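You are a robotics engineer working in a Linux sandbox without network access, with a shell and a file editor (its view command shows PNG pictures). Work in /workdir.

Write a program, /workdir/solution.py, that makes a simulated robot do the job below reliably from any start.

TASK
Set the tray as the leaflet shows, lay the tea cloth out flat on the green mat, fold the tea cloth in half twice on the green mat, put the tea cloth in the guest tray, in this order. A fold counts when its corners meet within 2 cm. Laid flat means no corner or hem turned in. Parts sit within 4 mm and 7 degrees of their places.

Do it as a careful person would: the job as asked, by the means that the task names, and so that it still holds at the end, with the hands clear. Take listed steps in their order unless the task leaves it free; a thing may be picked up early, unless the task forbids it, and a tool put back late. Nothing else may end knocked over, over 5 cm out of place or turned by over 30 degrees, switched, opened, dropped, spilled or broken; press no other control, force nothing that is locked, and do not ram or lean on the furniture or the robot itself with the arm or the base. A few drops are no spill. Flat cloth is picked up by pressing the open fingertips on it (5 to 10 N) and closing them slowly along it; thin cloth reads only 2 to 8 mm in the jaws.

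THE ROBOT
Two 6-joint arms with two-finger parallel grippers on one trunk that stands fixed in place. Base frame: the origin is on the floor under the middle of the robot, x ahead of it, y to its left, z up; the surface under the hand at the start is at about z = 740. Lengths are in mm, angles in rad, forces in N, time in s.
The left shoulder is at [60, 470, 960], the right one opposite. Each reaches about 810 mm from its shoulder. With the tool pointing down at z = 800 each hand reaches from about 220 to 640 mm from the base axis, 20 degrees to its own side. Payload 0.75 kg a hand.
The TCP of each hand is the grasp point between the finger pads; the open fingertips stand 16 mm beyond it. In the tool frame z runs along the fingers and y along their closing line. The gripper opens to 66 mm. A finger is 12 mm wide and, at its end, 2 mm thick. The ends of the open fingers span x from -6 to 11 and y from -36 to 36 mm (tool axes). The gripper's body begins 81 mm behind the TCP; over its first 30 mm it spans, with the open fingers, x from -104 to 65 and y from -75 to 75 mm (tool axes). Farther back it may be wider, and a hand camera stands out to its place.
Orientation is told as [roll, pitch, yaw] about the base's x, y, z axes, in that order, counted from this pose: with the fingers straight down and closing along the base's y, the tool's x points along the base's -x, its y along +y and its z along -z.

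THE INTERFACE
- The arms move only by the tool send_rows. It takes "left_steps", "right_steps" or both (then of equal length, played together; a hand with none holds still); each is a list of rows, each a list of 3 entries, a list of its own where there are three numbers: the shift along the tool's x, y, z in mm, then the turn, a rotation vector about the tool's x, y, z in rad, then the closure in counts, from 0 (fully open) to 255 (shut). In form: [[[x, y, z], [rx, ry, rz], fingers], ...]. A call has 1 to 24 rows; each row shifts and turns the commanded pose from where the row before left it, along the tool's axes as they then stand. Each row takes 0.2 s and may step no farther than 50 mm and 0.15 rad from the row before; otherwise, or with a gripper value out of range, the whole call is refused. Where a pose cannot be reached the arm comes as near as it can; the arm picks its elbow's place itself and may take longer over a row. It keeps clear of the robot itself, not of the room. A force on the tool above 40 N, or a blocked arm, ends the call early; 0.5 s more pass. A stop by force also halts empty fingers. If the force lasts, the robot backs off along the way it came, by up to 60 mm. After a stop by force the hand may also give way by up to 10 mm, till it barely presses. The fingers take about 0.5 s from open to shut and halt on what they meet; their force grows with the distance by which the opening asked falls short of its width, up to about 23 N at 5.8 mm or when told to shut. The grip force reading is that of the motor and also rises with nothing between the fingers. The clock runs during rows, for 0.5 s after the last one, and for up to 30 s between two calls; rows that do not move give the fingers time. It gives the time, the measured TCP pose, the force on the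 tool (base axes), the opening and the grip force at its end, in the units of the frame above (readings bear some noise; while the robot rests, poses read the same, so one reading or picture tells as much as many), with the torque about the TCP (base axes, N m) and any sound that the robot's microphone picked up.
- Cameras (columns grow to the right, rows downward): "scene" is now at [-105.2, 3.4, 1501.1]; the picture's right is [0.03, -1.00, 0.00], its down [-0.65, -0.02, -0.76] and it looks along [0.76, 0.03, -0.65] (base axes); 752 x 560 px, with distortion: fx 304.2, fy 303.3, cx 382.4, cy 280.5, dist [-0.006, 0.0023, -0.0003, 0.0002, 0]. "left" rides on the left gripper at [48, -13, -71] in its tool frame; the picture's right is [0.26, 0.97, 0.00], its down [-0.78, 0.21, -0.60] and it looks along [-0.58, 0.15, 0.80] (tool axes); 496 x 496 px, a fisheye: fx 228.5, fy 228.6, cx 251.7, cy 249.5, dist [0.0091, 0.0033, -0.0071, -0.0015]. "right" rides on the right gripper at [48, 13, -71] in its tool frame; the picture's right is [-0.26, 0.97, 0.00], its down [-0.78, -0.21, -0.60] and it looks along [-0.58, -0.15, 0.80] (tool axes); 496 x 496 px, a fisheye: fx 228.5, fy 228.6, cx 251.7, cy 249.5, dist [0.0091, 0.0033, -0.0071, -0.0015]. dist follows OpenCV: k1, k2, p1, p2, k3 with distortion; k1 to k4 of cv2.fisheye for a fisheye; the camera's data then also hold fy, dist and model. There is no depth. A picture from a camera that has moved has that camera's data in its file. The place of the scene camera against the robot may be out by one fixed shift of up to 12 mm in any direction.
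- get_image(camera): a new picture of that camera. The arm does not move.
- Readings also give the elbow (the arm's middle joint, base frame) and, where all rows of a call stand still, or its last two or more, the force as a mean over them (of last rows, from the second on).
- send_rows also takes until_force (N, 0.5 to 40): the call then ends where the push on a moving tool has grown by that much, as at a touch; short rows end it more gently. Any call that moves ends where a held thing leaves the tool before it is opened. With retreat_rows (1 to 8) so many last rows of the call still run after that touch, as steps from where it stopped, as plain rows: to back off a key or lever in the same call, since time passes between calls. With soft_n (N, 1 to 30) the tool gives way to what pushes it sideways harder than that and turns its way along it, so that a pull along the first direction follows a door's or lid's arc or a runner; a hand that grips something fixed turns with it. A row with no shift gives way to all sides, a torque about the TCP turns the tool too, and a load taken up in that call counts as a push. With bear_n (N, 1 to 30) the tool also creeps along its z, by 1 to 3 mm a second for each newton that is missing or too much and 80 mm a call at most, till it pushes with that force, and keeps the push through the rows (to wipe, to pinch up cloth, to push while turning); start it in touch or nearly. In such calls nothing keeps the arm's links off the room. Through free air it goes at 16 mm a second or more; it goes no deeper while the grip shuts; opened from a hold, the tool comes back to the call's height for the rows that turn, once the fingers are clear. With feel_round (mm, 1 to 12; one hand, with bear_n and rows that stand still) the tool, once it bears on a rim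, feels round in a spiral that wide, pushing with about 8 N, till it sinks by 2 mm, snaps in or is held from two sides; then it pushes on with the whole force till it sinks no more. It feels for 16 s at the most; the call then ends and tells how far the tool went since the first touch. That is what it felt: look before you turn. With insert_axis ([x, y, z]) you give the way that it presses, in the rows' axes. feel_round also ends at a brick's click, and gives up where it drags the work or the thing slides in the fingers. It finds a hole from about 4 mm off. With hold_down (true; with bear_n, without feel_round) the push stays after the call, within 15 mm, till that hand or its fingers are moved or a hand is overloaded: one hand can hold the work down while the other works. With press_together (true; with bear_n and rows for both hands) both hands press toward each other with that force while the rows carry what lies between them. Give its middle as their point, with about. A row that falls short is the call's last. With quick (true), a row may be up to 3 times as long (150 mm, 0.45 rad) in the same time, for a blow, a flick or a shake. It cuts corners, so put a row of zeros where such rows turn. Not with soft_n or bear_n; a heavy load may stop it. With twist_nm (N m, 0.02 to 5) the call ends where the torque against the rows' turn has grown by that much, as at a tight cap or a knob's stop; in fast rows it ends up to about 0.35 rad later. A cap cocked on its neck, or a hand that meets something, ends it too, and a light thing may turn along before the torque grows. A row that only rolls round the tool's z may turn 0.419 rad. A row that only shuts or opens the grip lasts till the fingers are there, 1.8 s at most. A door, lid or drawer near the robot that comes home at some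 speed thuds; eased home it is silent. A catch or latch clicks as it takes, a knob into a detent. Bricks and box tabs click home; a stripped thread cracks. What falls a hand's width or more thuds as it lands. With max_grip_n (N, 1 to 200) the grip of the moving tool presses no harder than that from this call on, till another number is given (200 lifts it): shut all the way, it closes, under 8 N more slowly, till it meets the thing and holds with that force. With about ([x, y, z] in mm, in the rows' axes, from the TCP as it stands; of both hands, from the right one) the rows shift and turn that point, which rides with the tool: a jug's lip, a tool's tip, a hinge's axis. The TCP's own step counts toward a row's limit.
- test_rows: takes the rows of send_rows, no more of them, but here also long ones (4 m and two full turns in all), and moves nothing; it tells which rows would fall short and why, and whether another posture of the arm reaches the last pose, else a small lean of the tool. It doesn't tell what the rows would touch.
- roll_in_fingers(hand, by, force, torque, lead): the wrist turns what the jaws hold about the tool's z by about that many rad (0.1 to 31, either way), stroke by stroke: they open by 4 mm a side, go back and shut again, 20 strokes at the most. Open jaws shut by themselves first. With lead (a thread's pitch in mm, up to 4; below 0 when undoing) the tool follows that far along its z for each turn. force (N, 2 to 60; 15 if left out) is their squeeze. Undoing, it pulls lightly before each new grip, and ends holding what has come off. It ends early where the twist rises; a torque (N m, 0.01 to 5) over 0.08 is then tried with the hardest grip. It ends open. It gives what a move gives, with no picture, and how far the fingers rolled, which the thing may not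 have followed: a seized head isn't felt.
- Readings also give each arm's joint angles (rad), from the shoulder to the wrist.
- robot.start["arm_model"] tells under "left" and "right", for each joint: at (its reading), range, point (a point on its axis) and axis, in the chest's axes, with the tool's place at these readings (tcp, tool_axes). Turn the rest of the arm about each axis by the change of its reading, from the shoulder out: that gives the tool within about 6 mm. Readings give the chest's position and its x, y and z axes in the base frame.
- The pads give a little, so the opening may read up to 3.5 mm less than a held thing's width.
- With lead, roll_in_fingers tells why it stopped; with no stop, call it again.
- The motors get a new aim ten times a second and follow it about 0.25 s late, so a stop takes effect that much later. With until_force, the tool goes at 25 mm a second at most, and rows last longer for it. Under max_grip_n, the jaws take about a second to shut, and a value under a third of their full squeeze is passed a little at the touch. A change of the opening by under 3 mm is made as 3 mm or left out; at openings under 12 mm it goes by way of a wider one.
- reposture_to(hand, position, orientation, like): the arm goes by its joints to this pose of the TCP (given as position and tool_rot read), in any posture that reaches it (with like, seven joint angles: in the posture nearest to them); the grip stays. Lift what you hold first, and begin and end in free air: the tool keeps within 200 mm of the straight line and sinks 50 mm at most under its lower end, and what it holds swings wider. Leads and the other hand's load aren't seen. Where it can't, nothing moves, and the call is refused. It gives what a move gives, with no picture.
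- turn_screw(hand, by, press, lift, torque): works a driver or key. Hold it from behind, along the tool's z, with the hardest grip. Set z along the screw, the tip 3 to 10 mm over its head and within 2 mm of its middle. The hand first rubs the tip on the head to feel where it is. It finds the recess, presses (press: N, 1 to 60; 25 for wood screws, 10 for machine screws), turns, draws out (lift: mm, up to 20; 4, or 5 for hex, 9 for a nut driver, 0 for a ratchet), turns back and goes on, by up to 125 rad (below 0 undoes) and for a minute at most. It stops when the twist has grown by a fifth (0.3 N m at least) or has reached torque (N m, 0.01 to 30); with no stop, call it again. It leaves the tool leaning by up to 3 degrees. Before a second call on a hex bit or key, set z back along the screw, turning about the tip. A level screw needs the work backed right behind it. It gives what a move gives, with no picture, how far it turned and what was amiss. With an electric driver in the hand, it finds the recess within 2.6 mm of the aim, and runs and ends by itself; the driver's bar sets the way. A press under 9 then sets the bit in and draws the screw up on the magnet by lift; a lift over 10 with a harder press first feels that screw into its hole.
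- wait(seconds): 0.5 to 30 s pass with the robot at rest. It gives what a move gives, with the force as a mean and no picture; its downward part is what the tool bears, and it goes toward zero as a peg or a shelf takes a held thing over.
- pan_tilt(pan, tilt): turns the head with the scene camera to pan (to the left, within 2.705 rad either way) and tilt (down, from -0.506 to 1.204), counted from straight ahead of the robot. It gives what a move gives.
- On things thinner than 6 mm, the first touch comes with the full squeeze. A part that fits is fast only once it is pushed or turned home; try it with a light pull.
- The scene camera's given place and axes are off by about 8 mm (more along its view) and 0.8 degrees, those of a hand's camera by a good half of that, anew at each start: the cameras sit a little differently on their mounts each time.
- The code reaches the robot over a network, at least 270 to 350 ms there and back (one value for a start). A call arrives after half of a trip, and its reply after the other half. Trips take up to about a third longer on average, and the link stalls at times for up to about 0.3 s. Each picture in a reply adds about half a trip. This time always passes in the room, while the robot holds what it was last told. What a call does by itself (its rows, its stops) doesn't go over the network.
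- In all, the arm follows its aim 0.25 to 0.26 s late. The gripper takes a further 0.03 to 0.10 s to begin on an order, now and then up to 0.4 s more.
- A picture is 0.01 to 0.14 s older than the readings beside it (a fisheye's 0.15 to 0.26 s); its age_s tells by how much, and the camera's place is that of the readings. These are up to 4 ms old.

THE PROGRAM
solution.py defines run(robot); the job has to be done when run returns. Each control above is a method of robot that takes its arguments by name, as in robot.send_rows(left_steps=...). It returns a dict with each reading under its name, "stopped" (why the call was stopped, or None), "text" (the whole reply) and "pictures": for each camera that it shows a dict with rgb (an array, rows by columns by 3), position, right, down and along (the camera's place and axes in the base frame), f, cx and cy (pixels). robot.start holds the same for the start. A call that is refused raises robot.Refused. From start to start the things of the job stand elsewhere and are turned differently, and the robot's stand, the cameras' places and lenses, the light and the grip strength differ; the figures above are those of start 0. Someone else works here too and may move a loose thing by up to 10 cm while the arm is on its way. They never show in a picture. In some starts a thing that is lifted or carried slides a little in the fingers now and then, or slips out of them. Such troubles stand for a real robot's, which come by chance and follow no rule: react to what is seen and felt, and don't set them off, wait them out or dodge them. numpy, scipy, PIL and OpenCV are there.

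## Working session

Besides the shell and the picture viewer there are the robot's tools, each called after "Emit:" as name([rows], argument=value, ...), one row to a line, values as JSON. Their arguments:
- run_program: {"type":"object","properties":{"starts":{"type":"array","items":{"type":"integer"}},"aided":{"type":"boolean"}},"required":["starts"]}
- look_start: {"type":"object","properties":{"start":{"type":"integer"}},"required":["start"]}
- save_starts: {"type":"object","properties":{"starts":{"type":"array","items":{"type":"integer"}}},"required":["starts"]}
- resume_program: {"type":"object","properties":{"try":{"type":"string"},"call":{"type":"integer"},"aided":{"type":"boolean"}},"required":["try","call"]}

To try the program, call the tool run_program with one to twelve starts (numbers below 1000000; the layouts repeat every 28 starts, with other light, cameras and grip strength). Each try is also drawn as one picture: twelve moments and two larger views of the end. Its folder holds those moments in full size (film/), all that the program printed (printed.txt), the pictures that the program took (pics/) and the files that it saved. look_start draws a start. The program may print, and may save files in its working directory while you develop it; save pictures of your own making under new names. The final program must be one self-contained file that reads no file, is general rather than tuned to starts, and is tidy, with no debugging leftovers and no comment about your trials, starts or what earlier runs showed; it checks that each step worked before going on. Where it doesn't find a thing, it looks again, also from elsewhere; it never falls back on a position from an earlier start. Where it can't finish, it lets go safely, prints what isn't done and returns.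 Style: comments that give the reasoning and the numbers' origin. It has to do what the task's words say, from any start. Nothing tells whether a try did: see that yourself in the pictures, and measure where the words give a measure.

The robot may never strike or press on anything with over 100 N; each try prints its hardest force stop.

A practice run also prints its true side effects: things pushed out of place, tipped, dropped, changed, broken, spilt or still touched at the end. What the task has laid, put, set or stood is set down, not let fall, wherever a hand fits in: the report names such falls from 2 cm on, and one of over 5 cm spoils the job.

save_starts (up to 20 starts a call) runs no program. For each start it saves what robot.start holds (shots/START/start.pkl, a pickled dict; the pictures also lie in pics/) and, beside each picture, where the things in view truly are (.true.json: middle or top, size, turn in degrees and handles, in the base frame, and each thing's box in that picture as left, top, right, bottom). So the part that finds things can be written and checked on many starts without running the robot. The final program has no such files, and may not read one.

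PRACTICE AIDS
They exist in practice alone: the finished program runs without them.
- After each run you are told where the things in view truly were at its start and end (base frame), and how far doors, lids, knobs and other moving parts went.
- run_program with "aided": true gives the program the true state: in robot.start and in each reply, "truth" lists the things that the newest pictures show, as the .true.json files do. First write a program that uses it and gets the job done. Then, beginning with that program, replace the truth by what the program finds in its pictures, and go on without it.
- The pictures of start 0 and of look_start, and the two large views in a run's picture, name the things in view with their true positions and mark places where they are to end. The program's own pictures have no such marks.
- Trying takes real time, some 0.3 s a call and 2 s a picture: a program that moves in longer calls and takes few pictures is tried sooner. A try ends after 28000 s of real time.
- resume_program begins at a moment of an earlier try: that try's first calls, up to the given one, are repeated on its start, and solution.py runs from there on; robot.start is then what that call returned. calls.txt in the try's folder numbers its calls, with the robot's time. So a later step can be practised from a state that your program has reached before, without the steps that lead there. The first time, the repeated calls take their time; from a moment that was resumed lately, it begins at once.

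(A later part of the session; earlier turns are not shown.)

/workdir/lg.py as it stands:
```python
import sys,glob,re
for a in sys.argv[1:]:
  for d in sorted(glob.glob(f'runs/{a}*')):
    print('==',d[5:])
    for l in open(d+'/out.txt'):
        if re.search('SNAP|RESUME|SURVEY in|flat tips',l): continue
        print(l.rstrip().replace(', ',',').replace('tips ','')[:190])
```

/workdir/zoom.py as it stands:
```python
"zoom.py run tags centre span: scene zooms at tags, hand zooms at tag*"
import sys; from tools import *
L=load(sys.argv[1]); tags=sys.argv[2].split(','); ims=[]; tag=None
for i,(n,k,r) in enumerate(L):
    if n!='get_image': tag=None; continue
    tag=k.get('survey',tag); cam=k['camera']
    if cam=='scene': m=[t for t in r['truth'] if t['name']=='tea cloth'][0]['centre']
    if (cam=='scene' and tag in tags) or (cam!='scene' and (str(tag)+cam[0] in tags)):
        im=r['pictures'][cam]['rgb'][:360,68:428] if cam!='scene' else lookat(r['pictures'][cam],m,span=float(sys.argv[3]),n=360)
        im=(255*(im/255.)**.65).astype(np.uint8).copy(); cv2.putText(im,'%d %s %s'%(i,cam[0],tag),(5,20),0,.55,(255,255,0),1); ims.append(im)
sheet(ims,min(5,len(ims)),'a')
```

```bash
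cd /workdir && python3 lg.py 074; python3 zoom.py 074 top,topl,topr,arc0,arc0l,arc0r,arc1l,arc2l,arc2r,freel,freer,in 320
```

```text
== 074_start22
[163] start [[329,-102,838],[398,-112,748]] [1.8,3.1] [[422,-140,756],[426,-123,772],[444,146,742],[439,145,741]] [17,5,286,270] 846.00
[166] top [[330,-138,891],[433,-135,874]] [1.8,2.6] [[458,-158,892],[454,-150,902],[450,64,742],[445,63,741]] [9,5,221,214] 902.00
[171] arc0 [[322,2,851],[425,-1,849]] [1.8,2.6] [[451,-17,875],[439,-14,880],[450,65,742],[445,64,741]] [12,5,81,80] 880.00
[175] arc1 [[317,43,799],[422,34,795]] [1.8,2.6] [[448,20,821],[435,24,827],[450,65,742],[445,64,741]] [14,5,44,44] 827.00
[179] arc2 [[319,48,757],[425,43,756]] [2.0,3.1] [[451,27,781],[437,32,788],[449,66,743],[444,64,741]] [15,5,38,36] 788.00
[183] open [[325,50,757],[439,36,755]] [24.0,24.0] [[456,14,775],[439,15,780],[450,65,742],[445,64,741]] [17,5,51,51] 784.00
[185] free [[289,47,813],[449,8,814]] [24.0,24.0] [[445,2,749],[424,13,768],[450,65,742],[445,64,741]] [24,5,62,58] 774.00
[190] real 91.73
```

View /workdir/v/a.png

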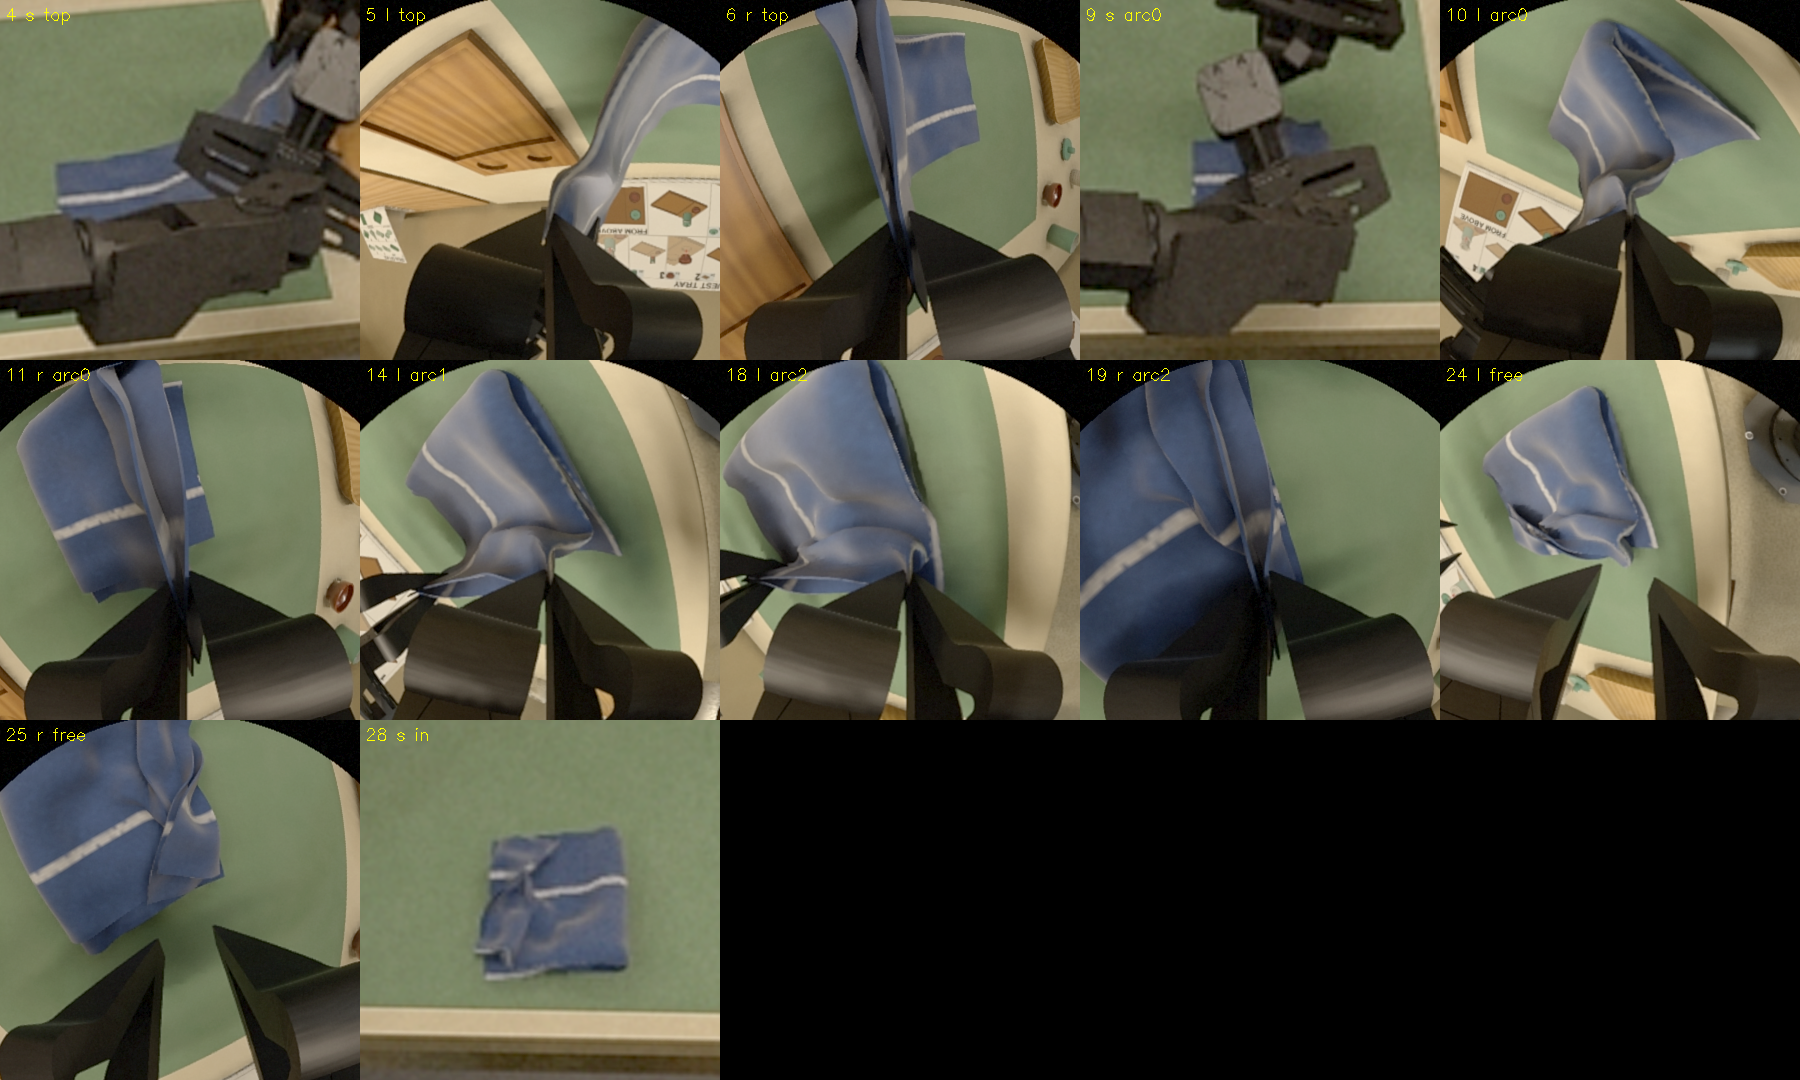

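```bash
cd /workdir && wc -l src/*.py && ls exp | tail -30
```

```text
  146 src/10_geometry.py
  162 src/20_pictures.py
  180 src/30_calibration.py
  282 src/40_arms.py
   92 src/50_room.py
  140 src/70_seeing_cloth.py
  218 src/80_cloth.py
  231 src/82_spreading.py
   96 src/84_folding.py
 1547 total
e27.py
e28.py
e29.py
e3.py
e30.py
e31.py
e32.py
e33.py
e34.py
e35.py
e36.py
e37.py
e38.py
e39.py
e4.py
e40.py
e41.py
e42.py
e43.py
e44.py
e45.py
e46.py
e47.py
e48.py
e5.py
e6.py
e7.py
e8.py
e9.py
flipA.py
```

```bash
cd /workdir && cat src/10_geometry.py src/20_pictures.py
```

```text
import cv2
import numpy as np
from scipy.optimize import least_squares
from scipy.spatial.transform import Rotation

HANDS = ("left", "right")
SIDE = {"left": 1.0, "right": -1.0}
UP = np.array([0.0, 0.0, 1.0])
TABLE = 740.0                       # top of the table and of the mat


class Trouble(Exception):
    """A step could not be done; the text says which."""


# ---------------------------------------------------------------- geometry

def unit(v):
    v = np.asarray(v, float)
    return v / (np.linalg.norm(v, axis=-1, keepdims=True) + 1e-12)


def norm(v):
    return np.linalg.norm(v, axis=-1)


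def at(xy, z):
    """The point(s) xy at height z."""
    xy = np.asarray(xy, float)[..., :2]
    return np.concatenate([xy, np.broadcast_to(np.asarray(z, float), xy.shape[:-1])[..., None]], -1)


def heading(angle):
    return np.stack([np.cos(angle), np.sin(angle)], -1)


def bearing(v):
    return np.arctan2(v[..., 1], v[..., 0])


def wrap(angle, period=2 * np.pi):
    return (angle + period / 2) % period - period / 2


def turn(vector):
    return cv2.Rodrigues(np.asarray(vector, float))[0]


def turn_of(matrix):
    return Rotation.from_matrix(matrix).as_rotvec()


def about_z(a):
    c, s = np.cos(a), np.sin(a)
    return np.array([[c, -s, 0], [s, c, 0], [0, 0, 1.0]])


def about_y(a):
    c, s = np.cos(a), np.sin(a)
    return np.array([[c, 0, s], [0, 1.0, 0], [-s, 0, c]])


def tool_axes(yaw, tilt=0.0, toward=None):
    """Tool axes: fingers down, the hand camera looking along yaw, then the fingers
    swung by tilt toward the bearing `toward` (yaw itself if left out)."""
    toward = yaw if toward is None else toward
    swing = turn(tilt * np.array([np.sin(toward), -np.cos(toward), 0.0]))
    return swing @ about_z(yaw) @ np.diag([-1.0, 1.0, -1.0])


def yaw_of(axes):
    return bearing(axes[:, 1]) - np.pi / 2


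def left_of(v):
    return np.stack([-v[..., 1], v[..., 0]], -1)


def rectangle(place, size):
    """Corners, counter-clockwise from the near right, of a rectangle at (x, y, yaw)."""
    signs = np.array([[-1, -1], [1, -1], [1, 1], [-1, 1]]) * np.asarray(size) / 2
    return place[:2] + signs @ about_z(place[2])[:2, :2].T


def local(place, points):
    """Points in the axes of a thing at (x, y, yaw)."""
    return (np.asarray(points, float)[..., :2] - place[:2]) @ about_z(place[2])[:2, :2]


def world(place, points):
    return np.asarray(points, float) @ about_z(place[2])[:2, :2].T + place[:2]


# -------------------------------------------------------------- kinematics
# Lengths are those of robot.start["arm_model"] with all joints at zero. The
# reading's third joint is fixed and left out; the left arm's roll joints count
# the other way round.

SHOULDER = {"left": np.array([60.0, 470.0, 960.0]), "right": np.array([60.0, -470.0, 960.0])}
JOINT_SIGN = {"left": np.array([-1.0, 1, 1, -1, 1, -1]), "right": np.ones(6)}
UPPER_ARM = np.array([59.6, 0.0, 300.0])
FOREARM = 300.0
HAND = 199.7
# The joints' ranges less a margin; the elbow and the wrist also stay clear of straight.
JOINT_LOW = np.array([-2.9, -1.7, 0.47, -2.9, 0.2, -2.9])
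JOINT_HIGH = np.array([2.9, 1.17, 3.0, 2.9, 2.1, 2.9])


def forward(hand, q):
    """TCP, tool axes, elbow and wrist at joint angles q."""
    upper = about_z(q[0]) @ about_y(q[1])
    fore = upper @ about_y(q[2])
    axes = fore @ about_z(q[3]) @ about_y(q[4]) @ about_z(q[5])
    elbow = SHOULDER[hand] + upper @ UPPER_ARM
    wrist = elbow + FOREARM * fore[:, 2]
    return wrist + HAND * axes[:, 2], axes, elbow, wrist


def inverse(hand, position, axes):
    """Elbow-up joint angles for a pose, or None beyond the arm's length."""
    w = position - HAND * axes[:, 2] - SHOULDER[hand]
    a, kink = norm(UPPER_ARM), np.arctan2(UPPER_ARM[0], UPPER_ARM[2])
    cosine = (w @ w - a * a - FOREARM ** 2) / (2 * a * FOREARM)
    if abs(cosine) > 1:
        return None
    bend = np.arccos(cosine)
    q0 = np.arctan2(w[1], w[0])
    q1 = (np.arctan2(norm(w[:2]), w[2]) - kink
          - np.arctan2(FOREARM * np.sin(bend), a + FOREARM * cosine))
    q2 = bend + kink
    m = (about_z(q0) @ about_y(q1 + q2)).T @ axes
    return np.array([q0, q1, q2, np.arctan2(m[1, 2], m[0, 2]),
                     np.arccos(np.clip(m[2, 2], -1, 1)), np.arctan2(m[2, 1], -m[2, 0])])


def camera_mount(hand):
    """Nominal place and axes (right, down, along) of a hand camera in its tool frame."""
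    s = SIDE[hand]
    along = unit([-0.5767, 0.1528 * s, 0.8025])
    right = np.array([0.256 * s, 0.9667, 0.0])
    right = unit(right - along * (right @ along))
    return np.array([48.0, -12.7 * s, -70.7]), np.stack([right, np.cross(along, right), along], 1)


MOUNT = {hand: camera_mount(hand) for hand in HANDS}


# ---------------------------------------------------------------- pictures

def sample(image, pixels):
    """Image values at any array of (column, row) positions; zero outside."""
    pixels = np.asarray(pixels, np.float32)
    flat = pixels.reshape(-1, 2)
    padded = np.concatenate([flat, np.zeros((-len(flat) % 500 or 500, 2), np.float32)]).reshape(-1, 500, 2)
    values = cv2.remap(image, padded[..., 0], padded[..., 1], cv2.INTER_LINEAR)
    return values.reshape(-1, *image.shape[2:])[:len(flat)].reshape(*pixels.shape[:-1], *image.shape[2:])


class View:
    """A picture with its lens. position and axes begin as the robot gives them and
    are then replaced by the calibrated ones."""

    def __init__(self, name, shot):
        self.name = name
        self.image = cv2.GaussianBlur(np.asarray(shot["rgb"], np.float32), (0, 0), 0.7)
        self.position = self.given_position = np.array(shot["position"], float)
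        axes = np.stack([shot["right"], shot["down"], shot["along"]], 1)
        self.axes = self.given_axes = turn(turn_of(axes))
        self.centre = np.array([shot["cx"], shot["cy"]])
        self.focal = np.array([shot["f"], shot.get("fy", shot["f"])])
        self.fisheye = shot.get("model") == "fisheye"
        self.k = np.array(shot.get("dist", np.zeros(5)), float)
        if name in HANDS:
            shift, mount = MOUNT[name]
            tool = self.axes @ mount.T
            self.joints = inverse(name, self.position - tool @ shift, tool)

    def _stretch(self, t):
        """Radial factor of the lens at angle (fisheye) or tangent t."""
        k, t2 = self.k, t * t
        if self.fisheye:
            return 1 + t2 * (k[0] + t2 * (k[1] + t2 * (k[2] + t2 * k[3])))
        return 1 + t2 * (k[0] + t2 * (k[1] + t2 * k[4]))

    def project(self, points):
        p = (np.asarray(points, float) - self.position) @ self.axes
        r = norm(p[..., :2]) + 1e-9
        t = np.minimum(np.arctan2(r, p[..., 2]), 1.4)
        t = t if self.fisheye else np.minimum(np.tan(t), 2.5)
        return self.centre + self.focal * p[..., :2] * (t * self._stretch(t) / r)[..., None]

    def rays(self, pixels):
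        """Unit rays through pixels, in the camera's axes."""
        p = (np.asarray(pixels, float) - self.centre) / self.focal
        r = norm(p) + 1e-9
        t = r
        for _ in range(5):
            t = r / self._stretch(t)
        t = t if self.fisheye else np.arctan(t)
        return at(p * (np.sin(t) / r)[..., None], np.cos(t))

    def on_plane(self, pixels, z):
        rays = self.rays(pixels) @ self.axes.T
        return self.position + rays * ((z - self.position[2]) / np.minimum(rays[..., 2], -1e-3))[..., None]

    def colours(self, points):
        return sample(self.image, self.project(points))


class Plan:
    """A view redrawn from straight above on the level plane z; rows run along x."""

    def __init__(self, view, centre, size, z, scale):
        self.scale = scale
        self.origin = np.asarray(centre, float)[:2] - np.asarray(size) / 2
        rows, columns = (np.broadcast_to(size, 2) / scale).astype(int)
        self.grid = self.origin + scale * np.moveaxis(np.mgrid[:rows, :columns], 0, -1)
        self.image = view.colours(at(self.grid, z))

    def blobs(self, mask, least_area):
        """Outlines (mm) of the mask's patches of at least that many mm2, largest first."""
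        found = cv2.findContours(mask.astype(np.uint8), cv2.RETR_EXTERNAL, cv2.CHAIN_APPROX_NONE)[0]
        found = [c for c in found if cv2.contourArea(c) * self.scale ** 2 >= least_area]
        found.sort(key=cv2.contourArea, reverse=True)
        return [self.origin + self.scale * c[:, 0, ::-1] for c in found]


def area(outline):
    return cv2.contourArea(np.asarray(outline, np.float32))


def opened(mask, size):
    kernel = cv2.getStructuringElement(cv2.MORPH_ELLIPSE, (size, size))
    return cv2.morphologyEx(mask.astype(np.uint8), cv2.MORPH_OPEN, kernel) > 0


def closed(mask, size):
    kernel = cv2.getStructuringElement(cv2.MORPH_ELLIPSE, (size, size))
    return cv2.morphologyEx(mask.astype(np.uint8), cv2.MORPH_CLOSE, kernel) > 0


# Surfaces are told apart by a = log(G/R) and b = log(B/G), which shadows and exposure
# leave alone. Their usual (a, b): mat (0.17, -0.40), table (-0.11, -0.30), wood (-0.40,
# -0.70), cloth (0.15, 0.30). The limits lie between these and allow for colour casts.

MAT_COLOUR = np.array([89.0, 106.0, 70.0])      # each camera's gains make the mat look so


def chroma(image):
    logs = np.log(image + 3.0)
    return logs[..., 1] - logs[..., 0], logs[..., 2] - logs[..., 1]


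def is_mat(image):
    a, b = chroma(image)
    return (a > 0.06) & (a < 0.3) & (b < -0.22) & (image[..., 1] > 30)


def is_table(image):
    a, b = chroma(image)
    return (a < -0.02) & (a > -0.21) & (b < -0.15) & (b > -0.46) & (image[..., 0] > 70)


def is_wood(image):
    a, b = chroma(image)
    return (a < -0.24) & (b < -0.42) & (image[..., 0] > 45)


def is_blue(image):
    return (chroma(image)[1] > 0.06) & (image[..., 2] > image[..., 0] + 7)


def is_pale(image, limit=-0.25):
    """Less yellow than table, mat and wood: paper, china, the cloth's stripes and sheen."""
    return (chroma(image)[1] > limit) & (image.max(-1) > 45)


def is_bamboo(image):
    a, b = chroma(image)
    return (a < -0.1) & (a > -0.6) & (b < -0.52) & (image[..., 0] > 45)


def is_finger(image):
    return image.max(-1) < 42


def is_lit(image):
    return image.max(-1) > 60


def border(image, inside, outside, gap=4):
    """Sub-pixel points where one kind of surface gives way to another, with outward normals."""
    found = cv2.findContours(opened(inside(image), 3).astype(np.uint8), cv2.RETR_LIST, cv2.CHAIN_APPROX_NONE)[0]
    found = [c[:, 0].astype(float) for c in found if len(c) > 60]
    if not found:
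        return np.zeros((0, 2)), np.zeros((0, 2))
    points = np.concatenate([c[::2] for c in found])
    along = np.concatenate([(np.roll(c, -4, 0) - np.roll(c, 4, 0))[::2] for c in found])
    normals = unit(along[:, ::-1] * [-1, 1])
    steps = np.arange(-gap, gap + 1.01, 0.5)
    cuts = sample(image, points[:, None] + steps[:, None] * normals[:, None])
    clean = inside(cuts[:, :2]).all(1) & outside(cuts[:, -2:]).all(1)
    points, normals, cuts = points[clean], normals[clean], cuts[clean]
    change = cuts[:, -1] - cuts[:, 0]
    share = np.einsum("nsk,nk->ns", cuts - cuts[:, :1], change) / (change ** 2).sum(1)[:, None]
    offsets = steps[-1] - 0.5 * (np.clip(share, 0, 1).sum(1) - 0.5)
    return points + offsets[:, None] * normals, normals
```

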